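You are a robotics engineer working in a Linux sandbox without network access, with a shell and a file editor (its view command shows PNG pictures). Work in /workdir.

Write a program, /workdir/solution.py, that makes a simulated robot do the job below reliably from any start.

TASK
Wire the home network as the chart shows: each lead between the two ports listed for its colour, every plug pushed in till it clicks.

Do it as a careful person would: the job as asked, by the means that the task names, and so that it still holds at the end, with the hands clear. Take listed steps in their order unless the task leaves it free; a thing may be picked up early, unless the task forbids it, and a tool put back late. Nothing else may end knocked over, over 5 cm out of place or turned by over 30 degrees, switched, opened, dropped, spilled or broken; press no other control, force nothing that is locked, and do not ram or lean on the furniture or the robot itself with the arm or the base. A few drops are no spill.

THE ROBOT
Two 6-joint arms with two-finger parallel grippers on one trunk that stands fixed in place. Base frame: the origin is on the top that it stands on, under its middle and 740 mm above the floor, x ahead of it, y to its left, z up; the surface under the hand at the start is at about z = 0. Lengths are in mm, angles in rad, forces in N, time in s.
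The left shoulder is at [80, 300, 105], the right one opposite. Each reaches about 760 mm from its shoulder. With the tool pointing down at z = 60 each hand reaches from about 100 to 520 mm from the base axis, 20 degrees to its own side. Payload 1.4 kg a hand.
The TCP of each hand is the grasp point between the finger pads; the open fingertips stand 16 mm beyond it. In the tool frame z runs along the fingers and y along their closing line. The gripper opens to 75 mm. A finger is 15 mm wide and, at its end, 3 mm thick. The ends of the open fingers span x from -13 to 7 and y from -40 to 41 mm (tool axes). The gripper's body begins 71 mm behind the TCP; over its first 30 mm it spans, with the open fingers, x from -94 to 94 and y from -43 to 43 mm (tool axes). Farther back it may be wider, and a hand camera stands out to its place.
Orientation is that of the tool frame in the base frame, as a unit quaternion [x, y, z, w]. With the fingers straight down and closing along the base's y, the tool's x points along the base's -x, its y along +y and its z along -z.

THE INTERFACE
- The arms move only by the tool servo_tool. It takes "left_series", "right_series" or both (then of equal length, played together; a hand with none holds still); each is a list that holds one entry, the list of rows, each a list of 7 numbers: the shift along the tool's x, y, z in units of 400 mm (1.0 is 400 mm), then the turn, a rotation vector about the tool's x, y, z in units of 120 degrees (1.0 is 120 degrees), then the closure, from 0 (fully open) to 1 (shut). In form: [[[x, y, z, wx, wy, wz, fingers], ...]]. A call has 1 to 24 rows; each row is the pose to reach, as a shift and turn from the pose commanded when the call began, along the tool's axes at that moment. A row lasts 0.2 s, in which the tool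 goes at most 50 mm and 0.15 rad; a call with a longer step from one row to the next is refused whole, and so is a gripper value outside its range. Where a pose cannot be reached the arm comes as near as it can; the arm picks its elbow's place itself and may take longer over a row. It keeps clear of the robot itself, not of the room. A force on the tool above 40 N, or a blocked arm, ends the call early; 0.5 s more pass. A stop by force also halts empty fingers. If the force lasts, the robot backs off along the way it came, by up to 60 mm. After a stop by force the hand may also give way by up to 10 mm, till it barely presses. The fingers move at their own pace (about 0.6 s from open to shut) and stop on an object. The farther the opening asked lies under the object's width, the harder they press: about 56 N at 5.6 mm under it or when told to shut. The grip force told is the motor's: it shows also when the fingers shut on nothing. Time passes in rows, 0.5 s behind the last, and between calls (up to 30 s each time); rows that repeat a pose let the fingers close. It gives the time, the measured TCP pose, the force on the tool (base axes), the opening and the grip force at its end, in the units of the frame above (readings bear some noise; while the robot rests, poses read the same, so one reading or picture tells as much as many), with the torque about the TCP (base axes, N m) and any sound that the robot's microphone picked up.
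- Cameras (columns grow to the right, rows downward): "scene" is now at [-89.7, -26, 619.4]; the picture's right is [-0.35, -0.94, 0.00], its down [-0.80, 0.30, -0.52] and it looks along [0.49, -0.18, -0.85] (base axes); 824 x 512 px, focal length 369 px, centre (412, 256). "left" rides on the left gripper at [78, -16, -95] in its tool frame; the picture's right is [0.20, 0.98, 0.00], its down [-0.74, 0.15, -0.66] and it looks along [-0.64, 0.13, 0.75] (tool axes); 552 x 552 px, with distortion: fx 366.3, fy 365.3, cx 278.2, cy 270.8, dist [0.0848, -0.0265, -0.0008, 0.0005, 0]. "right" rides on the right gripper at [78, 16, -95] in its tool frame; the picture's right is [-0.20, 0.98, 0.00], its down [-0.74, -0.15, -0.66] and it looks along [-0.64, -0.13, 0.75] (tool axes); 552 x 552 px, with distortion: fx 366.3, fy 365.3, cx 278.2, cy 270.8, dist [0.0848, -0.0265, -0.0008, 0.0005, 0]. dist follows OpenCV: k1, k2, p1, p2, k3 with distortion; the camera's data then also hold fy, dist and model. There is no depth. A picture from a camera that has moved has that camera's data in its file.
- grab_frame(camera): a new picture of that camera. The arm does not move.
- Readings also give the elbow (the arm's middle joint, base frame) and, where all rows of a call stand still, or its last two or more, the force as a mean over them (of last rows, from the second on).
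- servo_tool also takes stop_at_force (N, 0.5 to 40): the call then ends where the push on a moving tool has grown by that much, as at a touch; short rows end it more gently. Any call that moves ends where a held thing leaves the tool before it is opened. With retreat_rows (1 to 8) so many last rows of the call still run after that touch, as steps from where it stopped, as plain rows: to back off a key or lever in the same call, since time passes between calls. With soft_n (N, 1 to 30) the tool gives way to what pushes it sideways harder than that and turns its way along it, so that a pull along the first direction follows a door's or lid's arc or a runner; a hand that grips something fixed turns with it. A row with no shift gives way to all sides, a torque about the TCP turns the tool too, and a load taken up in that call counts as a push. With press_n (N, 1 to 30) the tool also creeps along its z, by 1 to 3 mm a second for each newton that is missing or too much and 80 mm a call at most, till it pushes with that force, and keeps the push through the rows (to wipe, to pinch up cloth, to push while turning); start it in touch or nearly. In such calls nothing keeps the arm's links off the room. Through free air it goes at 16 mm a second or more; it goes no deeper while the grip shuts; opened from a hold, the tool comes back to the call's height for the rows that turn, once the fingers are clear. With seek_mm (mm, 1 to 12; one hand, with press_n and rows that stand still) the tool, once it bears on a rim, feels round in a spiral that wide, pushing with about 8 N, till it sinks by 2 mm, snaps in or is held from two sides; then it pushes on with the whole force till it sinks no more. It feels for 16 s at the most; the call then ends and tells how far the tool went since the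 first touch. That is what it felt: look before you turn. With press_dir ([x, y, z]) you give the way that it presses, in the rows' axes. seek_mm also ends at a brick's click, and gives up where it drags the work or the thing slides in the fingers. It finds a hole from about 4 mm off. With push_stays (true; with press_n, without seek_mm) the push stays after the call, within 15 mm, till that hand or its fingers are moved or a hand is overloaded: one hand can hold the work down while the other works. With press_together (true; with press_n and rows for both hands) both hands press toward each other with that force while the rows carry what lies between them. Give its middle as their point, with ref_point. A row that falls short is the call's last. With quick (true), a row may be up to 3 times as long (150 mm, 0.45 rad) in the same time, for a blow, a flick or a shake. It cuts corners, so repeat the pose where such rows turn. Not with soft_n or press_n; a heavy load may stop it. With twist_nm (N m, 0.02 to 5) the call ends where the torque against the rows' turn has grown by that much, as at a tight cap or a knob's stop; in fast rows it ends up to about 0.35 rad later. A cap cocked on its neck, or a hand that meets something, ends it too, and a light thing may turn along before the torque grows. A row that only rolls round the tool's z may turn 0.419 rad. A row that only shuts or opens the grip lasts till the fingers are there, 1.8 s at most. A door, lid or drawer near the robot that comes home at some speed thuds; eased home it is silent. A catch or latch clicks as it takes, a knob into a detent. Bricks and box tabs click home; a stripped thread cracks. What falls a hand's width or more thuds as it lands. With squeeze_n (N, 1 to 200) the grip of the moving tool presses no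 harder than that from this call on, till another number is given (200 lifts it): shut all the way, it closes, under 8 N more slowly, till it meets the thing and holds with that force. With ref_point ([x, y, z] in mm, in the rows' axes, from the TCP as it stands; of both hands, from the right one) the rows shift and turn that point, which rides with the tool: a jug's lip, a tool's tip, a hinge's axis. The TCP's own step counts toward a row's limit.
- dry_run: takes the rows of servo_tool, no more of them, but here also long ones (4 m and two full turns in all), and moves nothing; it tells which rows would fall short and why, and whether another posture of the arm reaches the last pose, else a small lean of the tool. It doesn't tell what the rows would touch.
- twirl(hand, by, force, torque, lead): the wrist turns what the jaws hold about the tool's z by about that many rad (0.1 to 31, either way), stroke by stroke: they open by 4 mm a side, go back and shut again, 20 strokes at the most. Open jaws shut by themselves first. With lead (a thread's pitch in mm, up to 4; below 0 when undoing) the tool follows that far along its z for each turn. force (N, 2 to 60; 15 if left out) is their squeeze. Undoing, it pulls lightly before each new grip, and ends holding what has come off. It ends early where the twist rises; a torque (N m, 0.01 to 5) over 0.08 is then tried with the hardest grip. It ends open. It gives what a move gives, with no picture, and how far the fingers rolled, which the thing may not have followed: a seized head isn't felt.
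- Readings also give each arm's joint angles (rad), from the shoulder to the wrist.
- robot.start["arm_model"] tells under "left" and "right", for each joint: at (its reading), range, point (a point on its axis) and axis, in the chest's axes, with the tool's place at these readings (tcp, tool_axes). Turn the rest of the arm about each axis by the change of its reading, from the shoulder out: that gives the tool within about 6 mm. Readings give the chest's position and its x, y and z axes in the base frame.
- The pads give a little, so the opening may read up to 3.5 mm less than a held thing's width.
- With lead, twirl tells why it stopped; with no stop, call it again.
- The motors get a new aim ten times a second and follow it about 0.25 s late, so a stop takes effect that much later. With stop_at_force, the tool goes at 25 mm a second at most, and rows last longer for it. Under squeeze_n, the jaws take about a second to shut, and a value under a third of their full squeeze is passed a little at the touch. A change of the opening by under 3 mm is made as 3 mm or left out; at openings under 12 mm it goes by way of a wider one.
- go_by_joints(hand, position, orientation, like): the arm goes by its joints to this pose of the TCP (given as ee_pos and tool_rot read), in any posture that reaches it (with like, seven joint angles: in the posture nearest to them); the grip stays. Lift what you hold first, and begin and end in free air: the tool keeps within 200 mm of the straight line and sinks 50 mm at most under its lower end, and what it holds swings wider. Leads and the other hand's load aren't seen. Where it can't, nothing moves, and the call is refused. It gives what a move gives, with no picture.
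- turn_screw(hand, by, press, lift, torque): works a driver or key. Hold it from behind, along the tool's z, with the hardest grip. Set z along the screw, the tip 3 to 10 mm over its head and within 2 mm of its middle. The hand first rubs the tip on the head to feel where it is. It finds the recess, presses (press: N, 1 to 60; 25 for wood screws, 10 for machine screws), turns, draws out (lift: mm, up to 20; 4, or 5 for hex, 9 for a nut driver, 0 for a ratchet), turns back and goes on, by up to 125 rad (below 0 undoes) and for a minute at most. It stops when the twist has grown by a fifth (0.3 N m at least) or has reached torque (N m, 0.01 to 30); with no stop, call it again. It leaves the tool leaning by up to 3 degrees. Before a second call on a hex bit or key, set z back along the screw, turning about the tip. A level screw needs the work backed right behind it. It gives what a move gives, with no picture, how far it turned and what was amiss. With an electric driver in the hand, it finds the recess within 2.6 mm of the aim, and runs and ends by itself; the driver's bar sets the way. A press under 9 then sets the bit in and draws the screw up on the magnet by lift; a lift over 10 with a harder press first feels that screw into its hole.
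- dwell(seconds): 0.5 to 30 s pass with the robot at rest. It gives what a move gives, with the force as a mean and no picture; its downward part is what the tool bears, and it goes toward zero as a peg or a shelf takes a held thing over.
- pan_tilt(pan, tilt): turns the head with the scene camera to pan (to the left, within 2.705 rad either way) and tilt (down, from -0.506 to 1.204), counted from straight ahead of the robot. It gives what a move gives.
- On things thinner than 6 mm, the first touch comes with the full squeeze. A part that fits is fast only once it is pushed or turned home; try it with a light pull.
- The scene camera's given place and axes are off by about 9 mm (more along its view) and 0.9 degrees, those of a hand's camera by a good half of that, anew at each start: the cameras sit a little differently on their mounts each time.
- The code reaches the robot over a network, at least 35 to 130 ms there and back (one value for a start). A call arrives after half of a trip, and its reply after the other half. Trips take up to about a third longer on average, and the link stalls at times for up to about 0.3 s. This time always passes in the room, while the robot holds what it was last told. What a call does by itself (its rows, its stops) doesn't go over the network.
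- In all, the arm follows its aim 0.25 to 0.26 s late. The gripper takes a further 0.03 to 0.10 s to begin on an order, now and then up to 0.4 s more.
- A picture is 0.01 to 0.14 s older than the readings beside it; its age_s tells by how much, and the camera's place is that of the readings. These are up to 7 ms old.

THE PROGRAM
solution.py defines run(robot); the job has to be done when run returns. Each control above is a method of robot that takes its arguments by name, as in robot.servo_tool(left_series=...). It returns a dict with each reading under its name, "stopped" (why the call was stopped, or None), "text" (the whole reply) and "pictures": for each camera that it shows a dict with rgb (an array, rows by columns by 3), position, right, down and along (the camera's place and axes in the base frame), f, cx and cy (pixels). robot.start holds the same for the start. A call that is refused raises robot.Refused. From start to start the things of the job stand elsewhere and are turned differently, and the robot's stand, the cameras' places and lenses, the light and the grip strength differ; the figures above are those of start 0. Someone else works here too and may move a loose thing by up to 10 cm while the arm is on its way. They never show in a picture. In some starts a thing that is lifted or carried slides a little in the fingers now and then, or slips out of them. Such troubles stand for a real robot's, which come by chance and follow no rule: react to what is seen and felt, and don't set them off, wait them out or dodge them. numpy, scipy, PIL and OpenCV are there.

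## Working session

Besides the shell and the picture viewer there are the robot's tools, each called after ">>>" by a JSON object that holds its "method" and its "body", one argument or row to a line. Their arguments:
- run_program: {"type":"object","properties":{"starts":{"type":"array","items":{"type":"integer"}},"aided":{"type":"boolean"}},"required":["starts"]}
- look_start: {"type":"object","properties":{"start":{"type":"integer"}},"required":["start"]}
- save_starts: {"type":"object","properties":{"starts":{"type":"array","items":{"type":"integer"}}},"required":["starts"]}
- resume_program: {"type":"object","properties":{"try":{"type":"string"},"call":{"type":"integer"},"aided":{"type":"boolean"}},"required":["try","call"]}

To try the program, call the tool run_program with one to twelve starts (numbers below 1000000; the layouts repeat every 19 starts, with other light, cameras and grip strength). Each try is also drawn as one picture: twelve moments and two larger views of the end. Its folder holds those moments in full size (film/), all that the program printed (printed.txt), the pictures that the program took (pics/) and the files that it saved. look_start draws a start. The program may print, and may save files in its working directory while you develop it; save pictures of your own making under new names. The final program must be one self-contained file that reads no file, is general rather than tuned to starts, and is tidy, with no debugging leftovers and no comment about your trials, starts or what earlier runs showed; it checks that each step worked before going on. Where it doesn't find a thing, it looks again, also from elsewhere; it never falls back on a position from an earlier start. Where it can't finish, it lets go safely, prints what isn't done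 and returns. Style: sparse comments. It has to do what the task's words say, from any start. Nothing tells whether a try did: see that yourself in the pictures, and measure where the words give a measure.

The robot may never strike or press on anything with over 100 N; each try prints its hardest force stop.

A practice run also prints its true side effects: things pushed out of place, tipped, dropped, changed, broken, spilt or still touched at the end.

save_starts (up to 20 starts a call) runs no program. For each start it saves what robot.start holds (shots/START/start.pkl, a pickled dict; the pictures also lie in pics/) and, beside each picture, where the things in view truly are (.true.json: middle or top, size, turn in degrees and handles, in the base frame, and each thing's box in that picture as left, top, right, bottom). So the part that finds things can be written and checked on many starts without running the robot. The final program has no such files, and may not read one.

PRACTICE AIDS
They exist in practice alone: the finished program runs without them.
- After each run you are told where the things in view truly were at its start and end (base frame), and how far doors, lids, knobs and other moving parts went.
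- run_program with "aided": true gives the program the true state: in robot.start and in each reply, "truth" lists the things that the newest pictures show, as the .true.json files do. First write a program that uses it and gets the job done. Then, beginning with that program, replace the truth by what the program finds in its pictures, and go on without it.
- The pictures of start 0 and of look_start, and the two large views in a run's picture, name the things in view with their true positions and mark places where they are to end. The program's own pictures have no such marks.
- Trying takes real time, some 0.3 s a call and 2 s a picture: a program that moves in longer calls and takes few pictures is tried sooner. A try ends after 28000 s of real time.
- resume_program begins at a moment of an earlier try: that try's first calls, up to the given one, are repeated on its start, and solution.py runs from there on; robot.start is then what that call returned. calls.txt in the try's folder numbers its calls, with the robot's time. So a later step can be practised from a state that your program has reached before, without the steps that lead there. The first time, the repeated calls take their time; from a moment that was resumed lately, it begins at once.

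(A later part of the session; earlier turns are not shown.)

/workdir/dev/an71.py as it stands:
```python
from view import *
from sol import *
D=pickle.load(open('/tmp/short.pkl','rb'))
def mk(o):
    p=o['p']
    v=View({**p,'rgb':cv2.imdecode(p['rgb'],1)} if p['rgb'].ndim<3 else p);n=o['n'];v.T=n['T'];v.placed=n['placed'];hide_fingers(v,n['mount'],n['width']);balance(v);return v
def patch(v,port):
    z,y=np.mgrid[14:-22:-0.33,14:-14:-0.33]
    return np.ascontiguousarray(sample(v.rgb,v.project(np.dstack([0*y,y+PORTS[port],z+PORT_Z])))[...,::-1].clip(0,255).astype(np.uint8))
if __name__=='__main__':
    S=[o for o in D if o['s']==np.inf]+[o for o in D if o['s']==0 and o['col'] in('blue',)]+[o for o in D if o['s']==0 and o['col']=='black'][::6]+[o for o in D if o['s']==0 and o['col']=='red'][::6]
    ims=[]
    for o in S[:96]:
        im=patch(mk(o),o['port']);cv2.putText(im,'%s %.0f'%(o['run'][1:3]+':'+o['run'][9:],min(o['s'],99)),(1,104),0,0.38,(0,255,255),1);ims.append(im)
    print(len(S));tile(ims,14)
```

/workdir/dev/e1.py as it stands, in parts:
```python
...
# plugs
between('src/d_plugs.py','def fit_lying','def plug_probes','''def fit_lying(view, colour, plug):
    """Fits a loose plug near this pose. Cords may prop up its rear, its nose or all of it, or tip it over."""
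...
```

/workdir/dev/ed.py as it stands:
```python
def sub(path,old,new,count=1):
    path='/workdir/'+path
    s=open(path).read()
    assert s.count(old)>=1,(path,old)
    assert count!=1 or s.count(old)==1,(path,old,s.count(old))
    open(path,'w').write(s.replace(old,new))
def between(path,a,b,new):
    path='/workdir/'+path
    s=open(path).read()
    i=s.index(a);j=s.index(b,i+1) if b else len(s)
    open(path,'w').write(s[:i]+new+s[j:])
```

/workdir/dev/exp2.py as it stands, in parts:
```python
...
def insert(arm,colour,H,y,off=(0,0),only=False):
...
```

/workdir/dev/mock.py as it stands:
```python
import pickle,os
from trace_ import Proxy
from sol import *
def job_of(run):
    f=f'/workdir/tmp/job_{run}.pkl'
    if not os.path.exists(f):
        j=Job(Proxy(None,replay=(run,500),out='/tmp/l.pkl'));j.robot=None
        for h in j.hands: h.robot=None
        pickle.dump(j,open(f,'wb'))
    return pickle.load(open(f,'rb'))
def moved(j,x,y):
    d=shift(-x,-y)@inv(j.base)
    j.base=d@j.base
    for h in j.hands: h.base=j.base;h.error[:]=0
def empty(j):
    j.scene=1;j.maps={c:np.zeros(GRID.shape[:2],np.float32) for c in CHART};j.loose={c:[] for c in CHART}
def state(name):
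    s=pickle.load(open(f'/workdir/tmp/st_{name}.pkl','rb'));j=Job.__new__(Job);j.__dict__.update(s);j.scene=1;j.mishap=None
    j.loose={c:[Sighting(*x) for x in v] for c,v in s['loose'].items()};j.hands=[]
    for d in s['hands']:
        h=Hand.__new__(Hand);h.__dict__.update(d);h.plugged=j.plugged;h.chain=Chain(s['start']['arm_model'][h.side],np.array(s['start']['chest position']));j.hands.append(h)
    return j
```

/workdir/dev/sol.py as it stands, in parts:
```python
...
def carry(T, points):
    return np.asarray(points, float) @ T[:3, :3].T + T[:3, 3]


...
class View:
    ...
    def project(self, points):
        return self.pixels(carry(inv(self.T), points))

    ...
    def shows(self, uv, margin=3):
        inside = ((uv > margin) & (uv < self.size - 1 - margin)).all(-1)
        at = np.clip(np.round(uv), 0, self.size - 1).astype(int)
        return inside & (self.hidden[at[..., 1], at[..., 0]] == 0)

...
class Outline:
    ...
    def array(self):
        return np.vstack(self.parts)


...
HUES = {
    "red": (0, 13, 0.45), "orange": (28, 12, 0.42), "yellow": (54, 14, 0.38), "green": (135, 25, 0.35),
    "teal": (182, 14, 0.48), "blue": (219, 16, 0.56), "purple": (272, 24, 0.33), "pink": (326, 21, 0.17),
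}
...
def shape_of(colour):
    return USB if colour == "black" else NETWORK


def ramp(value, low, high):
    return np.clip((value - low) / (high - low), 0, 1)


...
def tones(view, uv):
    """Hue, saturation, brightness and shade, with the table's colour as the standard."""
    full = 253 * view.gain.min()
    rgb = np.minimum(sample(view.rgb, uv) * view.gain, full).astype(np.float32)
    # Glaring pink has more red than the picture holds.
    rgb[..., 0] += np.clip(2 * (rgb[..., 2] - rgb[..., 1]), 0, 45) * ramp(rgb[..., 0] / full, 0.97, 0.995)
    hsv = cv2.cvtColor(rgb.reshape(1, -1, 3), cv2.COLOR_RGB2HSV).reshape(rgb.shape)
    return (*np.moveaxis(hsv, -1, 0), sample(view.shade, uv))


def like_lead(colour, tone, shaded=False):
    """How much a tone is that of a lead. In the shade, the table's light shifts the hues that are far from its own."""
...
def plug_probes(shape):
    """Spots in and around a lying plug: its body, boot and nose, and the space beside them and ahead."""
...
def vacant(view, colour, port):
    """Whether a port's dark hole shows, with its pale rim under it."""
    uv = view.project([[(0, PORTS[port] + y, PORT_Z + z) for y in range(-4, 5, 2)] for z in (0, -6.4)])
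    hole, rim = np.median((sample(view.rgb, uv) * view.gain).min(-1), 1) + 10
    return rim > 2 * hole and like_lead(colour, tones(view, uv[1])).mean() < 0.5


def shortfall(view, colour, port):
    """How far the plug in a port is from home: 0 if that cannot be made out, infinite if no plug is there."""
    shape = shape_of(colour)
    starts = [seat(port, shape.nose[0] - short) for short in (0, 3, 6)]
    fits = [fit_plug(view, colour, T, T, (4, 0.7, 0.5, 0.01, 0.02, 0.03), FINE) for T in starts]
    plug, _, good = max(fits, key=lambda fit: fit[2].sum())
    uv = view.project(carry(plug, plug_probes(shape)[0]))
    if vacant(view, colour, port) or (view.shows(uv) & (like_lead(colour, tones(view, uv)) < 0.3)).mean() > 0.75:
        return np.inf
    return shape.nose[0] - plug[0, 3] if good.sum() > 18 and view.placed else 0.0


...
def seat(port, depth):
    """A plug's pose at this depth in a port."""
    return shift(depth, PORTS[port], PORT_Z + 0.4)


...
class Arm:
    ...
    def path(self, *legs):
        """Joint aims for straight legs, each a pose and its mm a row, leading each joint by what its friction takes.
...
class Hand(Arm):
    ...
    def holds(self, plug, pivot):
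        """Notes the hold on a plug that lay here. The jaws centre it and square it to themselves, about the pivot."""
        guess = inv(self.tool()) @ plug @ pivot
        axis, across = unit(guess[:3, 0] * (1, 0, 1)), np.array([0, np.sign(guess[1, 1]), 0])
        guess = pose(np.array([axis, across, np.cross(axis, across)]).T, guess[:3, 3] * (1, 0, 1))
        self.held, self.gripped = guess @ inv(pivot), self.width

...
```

```bash
cd /workdir && cat dev/build.sh; cat src/b_edges.py src/c_fingers.py; sed -n 1,56p src/e_cords.py; cat src/e_kin.py
```

```text
cd /workdir; cat src/*.py > dev/sol.py; python3 dev/lint.py


# ---------------------------------------------------------------- fitting outlines to a picture

class Outline:
    """Points on a thing's edges, each with the edge's direction, the way outward, a kind and a spread in pixels."""

    def __init__(self):
        self.parts = []

    def line(self, a, b, out, kind, count, spread=0.45):
        a, b = np.asarray(a, float), np.asarray(b, float)
        steps = np.linspace(0.12, 0.88, count)[:, None]
        each = np.ones((count, 1))
        self.parts.append(np.hstack([a + steps * (b - a), each * unit(b - a), each * [*out, kind, spread]]))

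    def array(self):
        return np.vstack(self.parts)


def across(view, T, edges):
    """Where the edge points fall in the picture, and the outward normals there."""
    uv = view.pixels(carry(T, edges[:, :3]))
    along = view.pixels(carry(T, edges[:, :3] + 0.1 * edges[:, 3:6])) - uv
    out = view.pixels(carry(T, edges[:, :3] + 0.1 * edges[:, 6:9])) - uv
    normal = unit(along[:, ::-1] * [1, -1])
    return uv, normal * np.where((normal * out).sum(1) < 0, -1, 1)[:, None]


def fit_outline(view, T, outline, respond, prior, sigma, reaches, pivot):
    """Refines T (thing to camera) by its edges.

    The prior pose has the spread sigma (or that covariance) about pivot, a frame of the thing.
    Gives the pose, its information about pivot, the edge points in view and which of them fit.
    """
    back = inv(pivot)
    weight = np.linalg.inv(sigma if np.ndim(sigma) == 2 else np.diag(np.square(sigma)))
    x = untwist(inv(prior @ pivot) @ T @ pivot)
    info, edges, good = weight, np.zeros((0, 11)), np.zeros(0, bool)
    for reach in reaches:
        edges = outline(T)
        uv, normal = across(view, T, edges)
        seen = view.shows(uv) & view.shows(uv + 2 * normal) & view.shows(uv - 2 * normal)
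        edges, uv, normal = edges[seen], uv[seen], normal[seen]
        good = np.zeros(len(edges), bool)
        if len(edges) < 6:
            break
        steps = np.arange(-reach - 3, reach + 3.01, 0.5)
        strength = respond(view, uv[:, None] + normal[:, None] * steps[:, None], edges[:, 9].astype(int))
        strength, steps = strength[:, 5:-5], steps[5:-5]
        peak = (strength[:, 1:-1] >= strength[:, :-2]) & (strength[:, 1:-1] > strength[:, 2:])
        merit = peak * strength[:, 1:-1] * np.exp(-0.5 * (steps[1:-1] / reach) ** 2)
        k, rows = merit.argmax(1) + 1, np.arange(len(edges))
        a, b, c = strength[rows, k - 1], strength[rows, k], strength[rows, k + 1]
        found = (merit.max(1) > 0) & (b > 1)
        offset = steps[k] + 0.25 * np.clip((a - c) / np.minimum(a - 2 * b + c, -1e-9), -1, 1)
        target = (uv * normal).sum(1) + offset

        def misfit(v):
            return (view.pixels(carry(prior @ pivot @ twist(v) @ back, edges[:, :3])) * normal).sum(1) - target

        r = misfit(x)
        J = np.array([(misfit(x + 1e-4 * e) - r) / 1e-4 for e in np.eye(6)]).T
        dx = np.zeros(6)
        for scale in np.geomspace(reach, max(0.5, reach / 4), 6):
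            w = found * np.minimum(b / 3, 1) / (1 + ((r + J @ dx) / scale) ** 2) ** 2 / edges[:, 10] ** 2
            info = J.T @ (J * w[:, None]) + weight
            dx = -np.linalg.solve(info, J.T @ (w * r) + weight @ x)
        x = x + dx
        good = found & (np.abs(r + J @ dx) < 0.9)
        T = prior @ pivot @ twist(x) @ back
    return T, info, edges, good


def best_shift(view, T, edges, respond, reach):
    """T, shifted across the picture by up to so many pixels to where its edges show best."""
    uv, normal = across(view, T, edges)
    seen = view.shows(uv)
    if seen.sum() < 6:
        return T
    edges, uv, normal = edges[seen], uv[seen], normal[seen]
    far = np.ceil(1.5 * reach) + 3
    steps = np.arange(-far, far + 0.01, 0.5)
    strength = np.tanh(respond(view, uv[:, None] + normal[:, None] * steps[:, None], edges[:, 9].astype(int)) / 3)
    strength = gaussian_filter1d(np.maximum(strength, 0), 2, axis=1) / edges[:, 10:]
    moves = np.mgrid[-reach:reach + 1, -reach:reach + 1].reshape(2, -1).T
    at = np.round(2 * (normal @ moves.T + far)).astype(int)
    score = np.take_along_axis(strength, at, 1).sum(0) * (1 - 0.12 * (moves ** 2).sum(1) / reach ** 2)
    return shift(*moves[score.argmax()] * np.median(carry(T, edges[:, :3])[:, 2]) / view.focal) @ T


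def slope(values):
    """Change per pixel along profiles that are sampled every half pixel."""
    return 2 * gaussian_filter1d(values, 1.2, axis=1, order=1, mode="nearest")


# ---------------------------------------------------------------- the row of devices

HOLE, FRAME, CASE = range(3)


def row_outline():
    o = Outline()
    for name, y in PORTS.items():
        shapes = [(HOLE, PORT_HOLE["USB" in name])]
        if name.split()[0] not in ("modem", "backup"):
            shapes.append((FRAME, PORT_FRAME))
        for kind, (w, h) in shapes:
            for s in (-1, 1):
                z = PORT_Z + s * h / 2
                o.line((0, y - w / 2, z), (0, y + w / 2, z), (0, 0, s), kind, 5)
                side = y + s * w / 2
                o.line((0, side, PORT_Z - h / 2), (0, side, PORT_Z + h / 2), (0, s, 0), kind, 4)
    for left, right, height, _ in DEVICES.values():
        count = int((left - right) / 9)
        o.line((0, left + 3, height), (0, right - 3, height), (0, 0, 1), CASE, count, 2.0)
        o.line((0, left + 3, 1), (0, right - 3, 1), (0, 0, -1), CASE, count, 2.0)
        o.line((0, left, 0), (0, left, height), (0, 1, 0), CASE, 7, 1.5)
        o.line((0, right, 0), (0, right, height), (0, -1, 0), CASE, 7, 1.5)
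    return o.array()


ROW_EDGES = row_outline()


def row_response(view, uv, kind):
    rgb = sample(view.rgb, uv)
    port = slope(np.log(rgb.mean(-1) + 25)) * np.where(kind == HOLE, 1, -1)[:, None]
    return np.where((kind == CASE)[:, None], np.linalg.norm(slope(np.log(rgb + 25)), axis=-1) / 1.4, port) / 0.035


def face_features(rgb):
    light = cv2.GaussianBlur(np.log(rgb.mean(-1) + 25), (0, 0), 0.9)
    dz, dy = np.gradient(light)
    share = rgb / (rgb.sum(-1, keepdims=True) + 30)
    red = np.clip((share[..., 0] - 0.4) / 0.12, 0, 1)
    blue = np.clip((share[..., 2] - 0.45) / 0.08, 0, 1)
    return np.dstack([np.tanh(dy * 8), np.tanh(dz * 8), 0.3 * (2 * red - 1), 0.3 * (2 * blue - 1)]).astype(np.float32)


def face_template():
    """The row's face at 1 mm a pixel, from y = 340 and z = 60 on."""
    image = np.full((240, 3440, 3), (70, 85, 100), np.float32)

    def paint(y, z, w, h, colour):
        corner = np.round(4 * np.array([340.5 - y - w / 2, 60.5 - z - h / 2])).astype(int)
        image[max(corner[1], 0):corner[1] + round(4 * h), corner[0]:corner[0] + round(4 * w)] = colour

    for left, right, _, colour in DEVICES.values():
        paint((left + right) / 2, 35, left - right, 70, colour)
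    for name, y in PORTS.items():
        paint(y, PORT_Z, *PORT_FRAME, (170, 175, 180))
        paint(y, PORT_Z, *PORT_HOLE["USB" in name], (30, 32, 35))
    return face_features(cv2.resize(image, None, fx=0.25, fy=0.25, interpolation=cv2.INTER_AREA))


FACE = face_template()


def search_row(view, guesses, reach):
    """Camera poses in the row frame, the best first, from guesses shifted in y and z."""
    z, y = np.meshgrid(np.arange(60 + reach[1], -reach[1], -1.0), np.arange(340 + reach[0], -520 - reach[0], -1.0),
                       indexing="ij")
    grid = np.dstack([0 * y, y, z])
    found = []
    for T in guesses:
        X = carry(inv(T), grid)
        uv = view.pixels(X)
        valid = view.shows(uv) & (X[..., 2] > 40)
        score = cv2.matchTemplate(face_features(sample(view.rgb, uv)) * valid[..., None], FACE, cv2.TM_CCORR)
        for _ in range(2):
            _, top, _, (du, dv) = cv2.minMaxLoc(score)
            found.append((top, shift(0, du - reach[0], dv - reach[1]) @ T))
            score[:, max(du - 15, 0):du + 16] = -np.inf
    return [T for _, T in sorted(found, key=lambda pair: -pair[0])]


def fit_row(view, start, prior, sigma, pivot, reaches, search=0):
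    """The camera pose in the row frame, by the row's edges. Pivot is a frame of the camera."""
    near = carry(inv(start), ROW_EDGES[:, :3])[:, 2] > 40
    sideways = (start[1, 3] - ROW_EDGES[:, 1]) * ROW_EDGES[:, 7] > 0
    edges = ROW_EDGES[near & ~(sideways & (ROW_EDGES[:, 9] == CASE))]
    T = best_shift(view, inv(start), edges, row_response, search) if search else inv(start)
    T, info, edges, good = fit_outline(view, T, lambda T: edges, row_response, inv(prior), sigma, reaches, prior @ pivot)
    return inv(T), info, good[edges[:, 9] != CASE], good[edges[:, 9] == CASE]


def row_agreement(view, T):
    """How well the picture matches the row's face, seen from the camera pose T."""
    z, y = np.meshgrid(np.arange(60, 0, -1.0), np.arange(340, -520, -1.0), indexing="ij")
    X = carry(inv(T), np.dstack([0 * y, y, z]))
    uv = view.pixels(X)
    valid = (view.shows(uv) & (X[..., 2] > 40))[..., None]
    seen, known = face_features(sample(view.rgb, uv)) * valid, FACE * valid
    return (seen * known).sum() / (np.linalg.norm(seen) * np.linalg.norm(known) + 1e-6)


def find_row(view, guesses, reach, tries):
    """The camera pose in the row frame and its agreement, where the guesses are rough."""
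    fits = [fit_row(view, T, T, [15, 15, 15, 0.03, 0.02, 0.04], inv(T), [5, 4, 3, 2, 2, 1.5] if view.on_hand
                    else [2, 2, 2, 1.5, 1.5])[0] for T in search_row(view, guesses, reach)[:tries]]
    scores = [row_agreement(view, T) for T in fits]
    return fits[int(np.argmax(scores))], max(scores)


def find_row_near(view, guess, far):
    at = shift(*guess[:3, 3])
    guesses = [at @ turn(a * DEG, 0, b * DEG) @ shift(dx) @ inv(at) @ guess
               for a in (-4, 0, 4) for b in (-3, 0, 3) for dx in range(-far, far + 1, 12)]
    return find_row(view, guesses, (far + 18, 30), 8)


# ---------------------------------------------------------------- the fingers in the hand's picture

def finger_points(side, width, points):
    """Tool-frame points from (x, distance outward of the pad, z)."""
    return np.array([(x, side * (width / 2 + t), z) for x, t, z in points], float)


def finger_outline(width):
    o = Outline()
    for s in (-1, 1):
        near, far, knee, root, corner, ridge, top = finger_points(s, width, [
            (5, 0, 16), (-5, 0, 16), (-16, 0, 4.6), (-45.7, 0, -38), (5, 2.8, 16), (7.1, 6.4, -13.1), (7.6, 19.3, -45)])
        o.line(near, far, (0, 0, 1), 0, 6)
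        o.line(far, knee, (-1, 0, 0), 0, 8)
        o.line(knee, root, (-1, 0, 0), 0, 10)
        o.line(near, corner, (1, 0, 1), 0, 4)
        o.line(corner, ridge, (0, s, 0), 0, 10)
        o.line(ridge, top, (0, s, 0), 0, 10)
    return o.array()


def finger_response(view, uv, kind):
    return slope(np.log(sample(view.rgb, uv).max(-1) + 25)) / 0.05


def fit_mount(view, width, told):
    """The camera's pose in the tool frame, by the open fingers, and the share of edges that fit."""
    edges = finger_outline(width)
    dv, du = np.gradient(cv2.GaussianBlur(np.log(view.rgb.max(-1) + 25), (0, 0), 1.5))
    gradient = np.dstack([du, dv])
    moves = np.mgrid[-44:45, -44:45].reshape(2, -1).T
    best = (-np.inf, None)
    for depth in range(-15, 16, 3):
        T = shift(0, 0, depth) @ inv(told)
        uv, normal = across(view, T, edges)
        score = np.tanh(10 * (sample(gradient, uv + moves[:, None]) * normal).sum(-1)).sum(1)
        if score.max() > best[0]:
            best = (score.max(), shift(*moves[score.argmax()] * T[2, 3] / view.focal) @ T)
    T, _, edges, good = fit_outline(view, best[1], lambda T: edges, finger_response, inv(told),
                                    [6, 6, 6, 0.01, 0.01, 0.01], [6, 4, 3, 2, 1.5], told)
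    return inv(T), good.mean()


def hide_finger(view, tool, side, width):
    """Marks what a finger hides, for a tool pose in the camera's frame."""
    lower = [(5, 0.2, 16), (-5, 0.2, 16), (5, 2.8, 16), (-5, 2.8, 16), (-16, 0.2, 4.6)]
    middle = [(7.1, 0.9, -13.1), (7.1, 6.4, -13.1), (-28.3, 0, -13.1), (-28.3, 4, -13.1)]
    upper = [(8, 1.5, -45), (7.6, 19.3, -45), (-50, 0, -45), (-50, 15, -45)]
    root = [(10, 0, -71), (10, 28, -71), (-60, 0, -71), (-60, 28, -71)]
    for part in (lower + middle, middle + upper, upper + root):
        view.hide(carry(tool, finger_points(side, width, part)))


def hide_fingers(view, mount, width, both=True):
    """Marks what the hand hides. Of a thing between the fingers, only the camera's side is hidden."""
    view.hidden[:] = 0
    view.hidden[:100] = 1
    for side in (-1, 1) if both else (np.sign(mount[1, 3]),):
        hide_finger(view, inv(mount), side, width)


def finger_match(view, tool, width, moves):
    """How well the other hand's fingers match the picture, for each of these shifts of its pose."""
    def edges(image, strength):
        gradient = np.dstack(np.gradient(cv2.GaussianBlur(np.float32(image), (0, 0), 1.5)))
        return gradient / (np.linalg.norm(gradient, axis=-1, keepdims=True) + strength)

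    seen = edges(np.log(view.rgb.max(-1) + 25), 0.04) * (cv2.dilate(view.hidden, disc(4)) == 0)[..., None]
    view.hidden[:] = 0
    for side in (-1, 1):
        hide_finger(view, inv(view.T) @ tool, side, width)
    u, v = np.int32(np.clip(np.round(view.project(tool[:3, 3])), 70, view.size - 71))
    fingers = edges(1 - cv2.erode(view.hidden, disc(1)), 0.2)[v - 70:v + 71, u - 70:u + 71]
    return sample(cv2.matchTemplate(seen, fingers, cv2.TM_CCORR), view.project(tool[:3, 3] + moves) - 70) / np.abs(fingers).sum()


# ---------------------------------------------------------------- cords in a picture

CORD = 5.5
STEP = 6.0
GRID = np.moveaxis(np.mgrid[-400:30:2, -530:381:2, 3:4][..., 0], 0, -1).astype(float)
# The way that each lead's colour lies off the table's (degrees), which blur does not change.
TINTS = {"red": -1, "orange": -32, "yellow": -63, "green": -140, "teal": -171, "blue": 125, "purple": 50, "pink": 4}


def lead_length(colour):
    return 396.0 if colour in ("red", "yellow", "black") else 462.0


def leg_length(colour):
    """From a nose to the bend in the middle of the lead."""
    return 165.0 if colour in ("red", "yellow", "black") else 205.0


def lead_maps(view):
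    """How much each lead shows at each cell of the table."""
    uv = view.project(GRID)
    r, g, b = np.moveaxis(sample(view.rgb, uv) * view.gain / TABLE_COLOUR, -1, 0)
    tint = np.arctan2(b - g, r - g)
    # White lies the same way as orange.
    strong = ramp(np.hypot(b - g, r - g) - 0.3 * np.maximum(np.cos(tint + 0.5), 0) ** 12, 0.1, 0.26)
    maps = {colour: strong * ramp(np.abs(wrap(tint - way * DEG)), 0.36, 0.2) for colour, way in TINTS.items()}
    dark = ramp(sample(view.shade, uv) * np.maximum((r + g) / (2 * b + 0.01), 1), 0.85, 0.6)
    # The table's edge is a dark line too, but has no table to its right.
    inside = (np.cumsum((dark < 0.3) & (strong < 0.3) & (b > 0.6), axis=1) > 2) | (GRID[..., 1] > -480)
    maps["black"] = dark * (1 - strong) * (0.4 + 0.6 * ramp(GRID[..., 0], -25, -45)) * inside * (GRID[..., 1] < 290)
    return {colour: np.float32(shown * view.shows(uv) * (GRID[..., 0] < -6)) for colour, shown in maps.items()}


def on_grid(values, points):
    return sample(np.pad(values, 1), (points[..., 1::-1] - GRID[0, 0, 1::-1]) / 2 + 1)


def trace(maps, colour, starts, length):
    """The smooth line that runs most on a lead, from one of these (x, y, heading). It may pass under other leads."""
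    own = cv2.GaussianBlur(maps[colour], (0, 0), 0.8)
    lead = np.maximum(own, 0.25 * np.max([maps[other] for other in TINTS], 0)) - 0.3
    lines, ways, scores = starts[:, None, :2], starts[:, 2], np.zeros(len(starts))
    bends, best = np.array([-45, -32, -20, -11, -4, 0, 4, 11, 20, 32, 45]) * DEG, (0.0, lines[0])
    for _ in range(round(length / STEP)):
        ways = ways[:, None] + bends
        steps = STEP * np.dstack([np.cos(ways), np.sin(ways)])
        ends = lines[:, -1:] + steps
        new = (np.linalg.norm(ends[:, :, None] - lines[:, None, :-3], axis=-1) > 5).all(-1)
        scores = scores[:, None] + np.where(new, on_grid(lead, ends) + on_grid(lead, ends - steps / 2), -0.6) - 2 * bends ** 2
        order = np.argsort(-scores, axis=None)
        cells = np.round(np.dstack([ends / 3, wrap(ways) / 0.3])).reshape(-1, 3)[order] @ (1e5, 1e2, 1)
        i, j = np.divmod(order[np.sort(np.unique(cells, return_index=True)[1])[:400]], len(bends))
        lines, ways, scores = np.hstack([lines[i], ends[i, j, None]]), ways[i, j], scores[i, j]
        best = max(best, (scores[0], lines[0]), key=lambda pair: pair[0])


# ---------------------------------------------------------------- kinematics

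JOINTS = [0, 1, 3, 4, 5, 6]


class Chain:
    def __init__(self, model, chest):
        self.at = np.array(model["at"])[JOINTS]
        self.points = np.array(model["point"])[JOINTS] + chest
        self.axes = unit(np.array(model["axis"])[JOINTS])
        self.limits = np.array(model["range"])[JOINTS]
        self.tool = pose(Rotation.from_matrix(np.array(model["tool_axes"]).T).as_matrix(), model["tcp"] + chest)

    def forward(self, q):
        """The tool's pose and the Jacobian at the TCP."""
        T, axes, points = np.eye(4), [], []
        for axis, point, angle in zip(self.axes, self.points, q - self.at):
            axes.append(T[:3, :3] @ axis)
            points.append(carry(T, point))
            rot = cv2.Rodrigues(axis * angle)[0]
            T = T @ pose(rot, point - rot @ point)
        T = T @ self.tool
        axes = np.array(axes)
        return T, np.vstack([np.cross(axes, T[:3, 3] - np.array(points)).T, axes.T])

    def inverse(self, T, q, zeros):
        """The joint angles for a pose, and how far they fall short of it."""
        scale = np.array([1, 1, 1, 60, 60, 60.0])
        for _ in range(50):
            now, J = self.forward(q + zeros)
            miss = scale * np.r_[T[:3, 3] - now[:3, 3], Rotation.from_matrix(T[:3, :3] @ now[:3, :3].T).as_rotvec()]
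            if np.linalg.norm(miss) < 0.01:
                break
            J = J * scale[:, None]
            step = np.linalg.solve(J.T @ J + 20 * np.eye(6), J.T @ miss)
            J = J * (q != np.where(step < 0, *self.limits.T))
            step = np.linalg.solve(J.T @ J + 20 * np.eye(6), J.T @ miss)
            if np.abs(step).max() < 1e-5:
                break
            q = np.clip(q + step * min(1, 0.4 / np.abs(step).max()), *self.limits.T)
        return q, np.linalg.norm(miss)
```

```bash
cd /workdir/dev && cat > an76.py <<'E'
from an71 import *
R=[]
for o in D:
    v=mk(o);col,port=o['col'],o['port'];shape=shape_of(col)
    uv=v.project(carry(seat(port,shape.nose[0]-1.5),plug_probes(shape)[0]));t=tones(v,uv)
    a=(v.shows(uv)&(like_lead(col,t)<0.3)).mean();b=(v.shows(uv)&(like_lead(col,t,True)<0.3)).mean()
    if (o['run'],o['k'],o['port'])==('050_start185',2908,'switch 4'): print(a,b,v.gain,[x.round(2) for x in t[:3]])
    R.append((a,b,vacant(v,col,port),np.median(t[0]),np.median(t[1])))
R=np.array(R)
for i in np.argsort(-R[:,0]*(R[:,2]==0))[:14]: print(D[i]['run'],D[i]['k'],D[i]['col'],D[i]['port'],R[i].round(2))
for c in HUES:
    m=np.array([o['col']==c for o in D])&(R[:,2]==0);h=(R[m,3]-HUES[c][0]+180)%360-180;print(c,HUES[c],np.percentile(h,[0,2,10,50,90,98,100]).round(1),np.percentile(R[m,4],[0,2,50]).round(2))
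E
python an76.py; grep "shortfall orange" ../runs/050_start185/trace.txt
```

```text
0.8 0.0 [1.0655738  0.91573036 0.8545455 ] [array([31.99, 42.91, 30.34, 43.48, 43.95, 42.13, 43.61, 43.67, 41.51,
       43.37, 41.09, 42.78, 43.13, 43.87, 42.41], dtype=float32), array([0.84, 0.63, 0.84, 0.58, 0.58, 0.63, 0.65, 0.65, 0.7 , 0.66, 0.64,
       0.68, 0.67, 0.65, 0.69], dtype=float32), array([216.2, 216.2, 216.2, 216.2, 216.2, 216.2, 216.2, 216.2, 216.2,
       216.2, 216.2, 216.2, 216.2, 216.2, 216.2], dtype=float32)]
049_start154 1169 orange switch 4 [  1.     1.     0.   220.26   0.48]
050_start185 2908 orange switch 4 [ 0.8   0.    0.   42.91  0.65]
045_start106 3046 orange switch 4 [ 0.67  0.    0.   42.42  0.81]
047_start120 4024 orange panel A [ 0.6   0.    0.   43.5   0.66]
047_start118 3765 orange panel A [ 0.53  0.    0.   41.77  0.75]
050_start194 1898 orange panel A [ 0.53  0.    0.   41.75  0.5 ]
045_start106 3046 pink switch 6 [4.7000e-01 4.7000e-01 0.0000e+00 3.3951e+02 1.8000e-01]
050_start184 2005 orange panel A [ 0.4   0.    0.   35.93  0.8 ]
050_start191 2059 orange switch 4 [ 0.4   0.33  0.   40.54  0.72]
047_start115 2179 orange switch 4 [ 0.4   0.33  0.   32.79  0.81]
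047_start122 2055 black backup USB [  0.27   0.27   0.   209.33   0.26]
047_start129 2171 orange panel A [ 0.27  0.    0.   37.96  0.77]
050_start190 1628 orange panel A [ 0.27  0.    0.   37.87  0.65]
049_start163 2707 black server USB [2.000e-01 2.000e-01 0.000e+00 2.107e+02 3.700e-01]
red (0, 13, 0.45) [-4.6 -2.8  0.6  1.1  1.7  2.   2.4] [0.66 0.68 0.76]
orange (28, 12, 0.42) [-167.7   -1.9    0.3    3.8    9.    14.2   15.5] [0.48 0.64 0.83]
yellow (54, 14, 0.38) [-2.2 -2.  -1.3  2.3  6.   6.   6. ] [0.46 0.55 0.72]
green (135, 25, 0.35) [-3.2 -1.7 -0.9  2.2  5.2  6.4  7.1] [0.64 0.65 0.72]
teal (182, 14, 0.48) [-2.7 -2.5 -1.7  0.4  1.6  2.   2.3] [0.79 0.8  0.84]
blue (219, 16, 0.56) [-12.1  -9.5  -4.2  -2.    2.4   3.4   3.8] [0.64 0.66 0.8 ]
purple (272, 24, 0.33) [-7.3 -6.2 -4.5 -2.9 -0.3  3.3 17.6] [0.42 0.53 0.62]
pink (326, 21, 0.17) [-17.4  -8.1  -4.9   0.8   6.3  10.1  13.5] [0.18 0.29 0.37]
2890 1737   shortfall orange panel A -> 1.18 k=2880
2912 1737   shortfall orange switch 4 -> inf k=2908
2918 1737   shortfall orange switch 4 -> 1.21 k=2914
```

```bash
cd /workdir/dev && cat > /tmp/e4.py <<'E'
import sys;sys.path.insert(0,'/workdir/dev')
from ed import *
sub('src/d_plugs.py','''    # Glaring pink has more red than the picture holds.
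    rgb[..., 0] += np.clip(2 * (rgb[..., 2] - rgb[..., 1]), 0, 45) * ramp(rgb[..., 0] / full, 0.97, 0.995)
''','''    # Glaring pink and orange have more red than the picture holds.
    lost = np.maximum(np.clip(2 * (rgb[..., 2] - rgb[..., 1]), 0, 45), 35 * ramp(rgb[..., 1] / full, 0.89, 0.84))
    rgb[..., 0] += lost * ramp(rgb[..., 0] / full, 0.97, 0.995)
''')
sub('src/d_plugs.py','(like_lead(colour, tones(view, uv)) < 0.3)).mean() > 0.75','(like_lead(colour, tones(view, uv), True) < 0.3)).mean() > 0.75')
E
python /tmp/e4.py; cd ..; sh dev/build.sh; cd dev; python an76.py | tail -20; awk '{ if (length($0)>130) print FILENAME": "FNR }' sol.py
```

```text
050_start191 2059 orange switch 4 [ 0.4   0.33  0.   33.32  0.76]
047_start115 2179 orange switch 4 [ 0.4   0.33  0.   32.22  0.81]
047_start122 2055 black backup USB [  0.27   0.27   0.   209.33   0.26]
048_start140 924 black backup USB [2.0000e-01 2.0000e-01 0.0000e+00 2.1017e+02 2.7000e-01]
049_start163 2707 black server USB [2.000e-01 2.000e-01 0.000e+00 2.107e+02 3.700e-01]
050_start194 1904 pink switch 6 [2.0000e-01 0.0000e+00 0.0000e+00 3.0856e+02 2.1000e-01]
046_start109 313 teal switch 8 [  0.2    0.2    0.   181.84   0.79]
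047_start120 4024 orange panel A [ 0.2   0.    0.   35.68  0.71]
050_start194 1867 black server USB [1.3000e-01 1.3000e-01 0.0000e+00 2.0968e+02 3.4000e-01]
048_start130 1529 black backup USB [1.3000e-01 1.3000e-01 0.0000e+00 2.1075e+02 3.1000e-01]
045_start106 3046 orange switch 4 [ 0.13  0.    0.   34.61  0.84]
050_start184 2005 orange panel A [ 0.13  0.    0.   31.92  0.81]
red (0, 13, 0.45) [-4.6 -2.8  0.5  1.1  1.7  2.   2.4] [0.69 0.69 0.76]
orange (28, 12, 0.42) [-167.7   -1.9   -0.4    1.9    4.2    6.5    7.7] [0.48 0.67 0.84]
yellow (54, 14, 0.38) [-2.4 -2.  -1.3  2.3  6.   6.   6. ] [0.46 0.55 0.72]
green (135, 25, 0.35) [-3.2 -1.7 -0.9  2.2  5.2  6.4  7.1] [0.64 0.65 0.72]
teal (182, 14, 0.48) [-2.7 -2.5 -1.7  0.4  1.6  2.   2.3] [0.79 0.8  0.84]
blue (219, 16, 0.56) [-12.1  -9.5  -4.2  -2.    2.4   3.4   3.8] [0.64 0.66 0.8 ]
purple (272, 24, 0.33) [-7.3 -6.2 -4.5 -2.9 -0.3  3.3 17.6] [0.42 0.53 0.62]
pink (326, 21, 0.17) [-17.4  -8.1  -4.9   0.8   6.3  10.1  13.5] [0.18 0.29 0.37]
```

```bash
cd /workdir && (cd dev && timeout 500 python an47.py 2>&1 | tail -3) && cp -r src dev/src_old16 && cp dev/sol.py dev/sol51.py && cat solution.py
```

```text
fetched red [-72. 244.   6.]
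fetched green [-180.  -88.    6.]
fetched green [-196. -104.    6.]
import sys
sys.path.insert(0,"/workdir/dev")
import har
def run(robot): har.main(robot,limit=4000)
```

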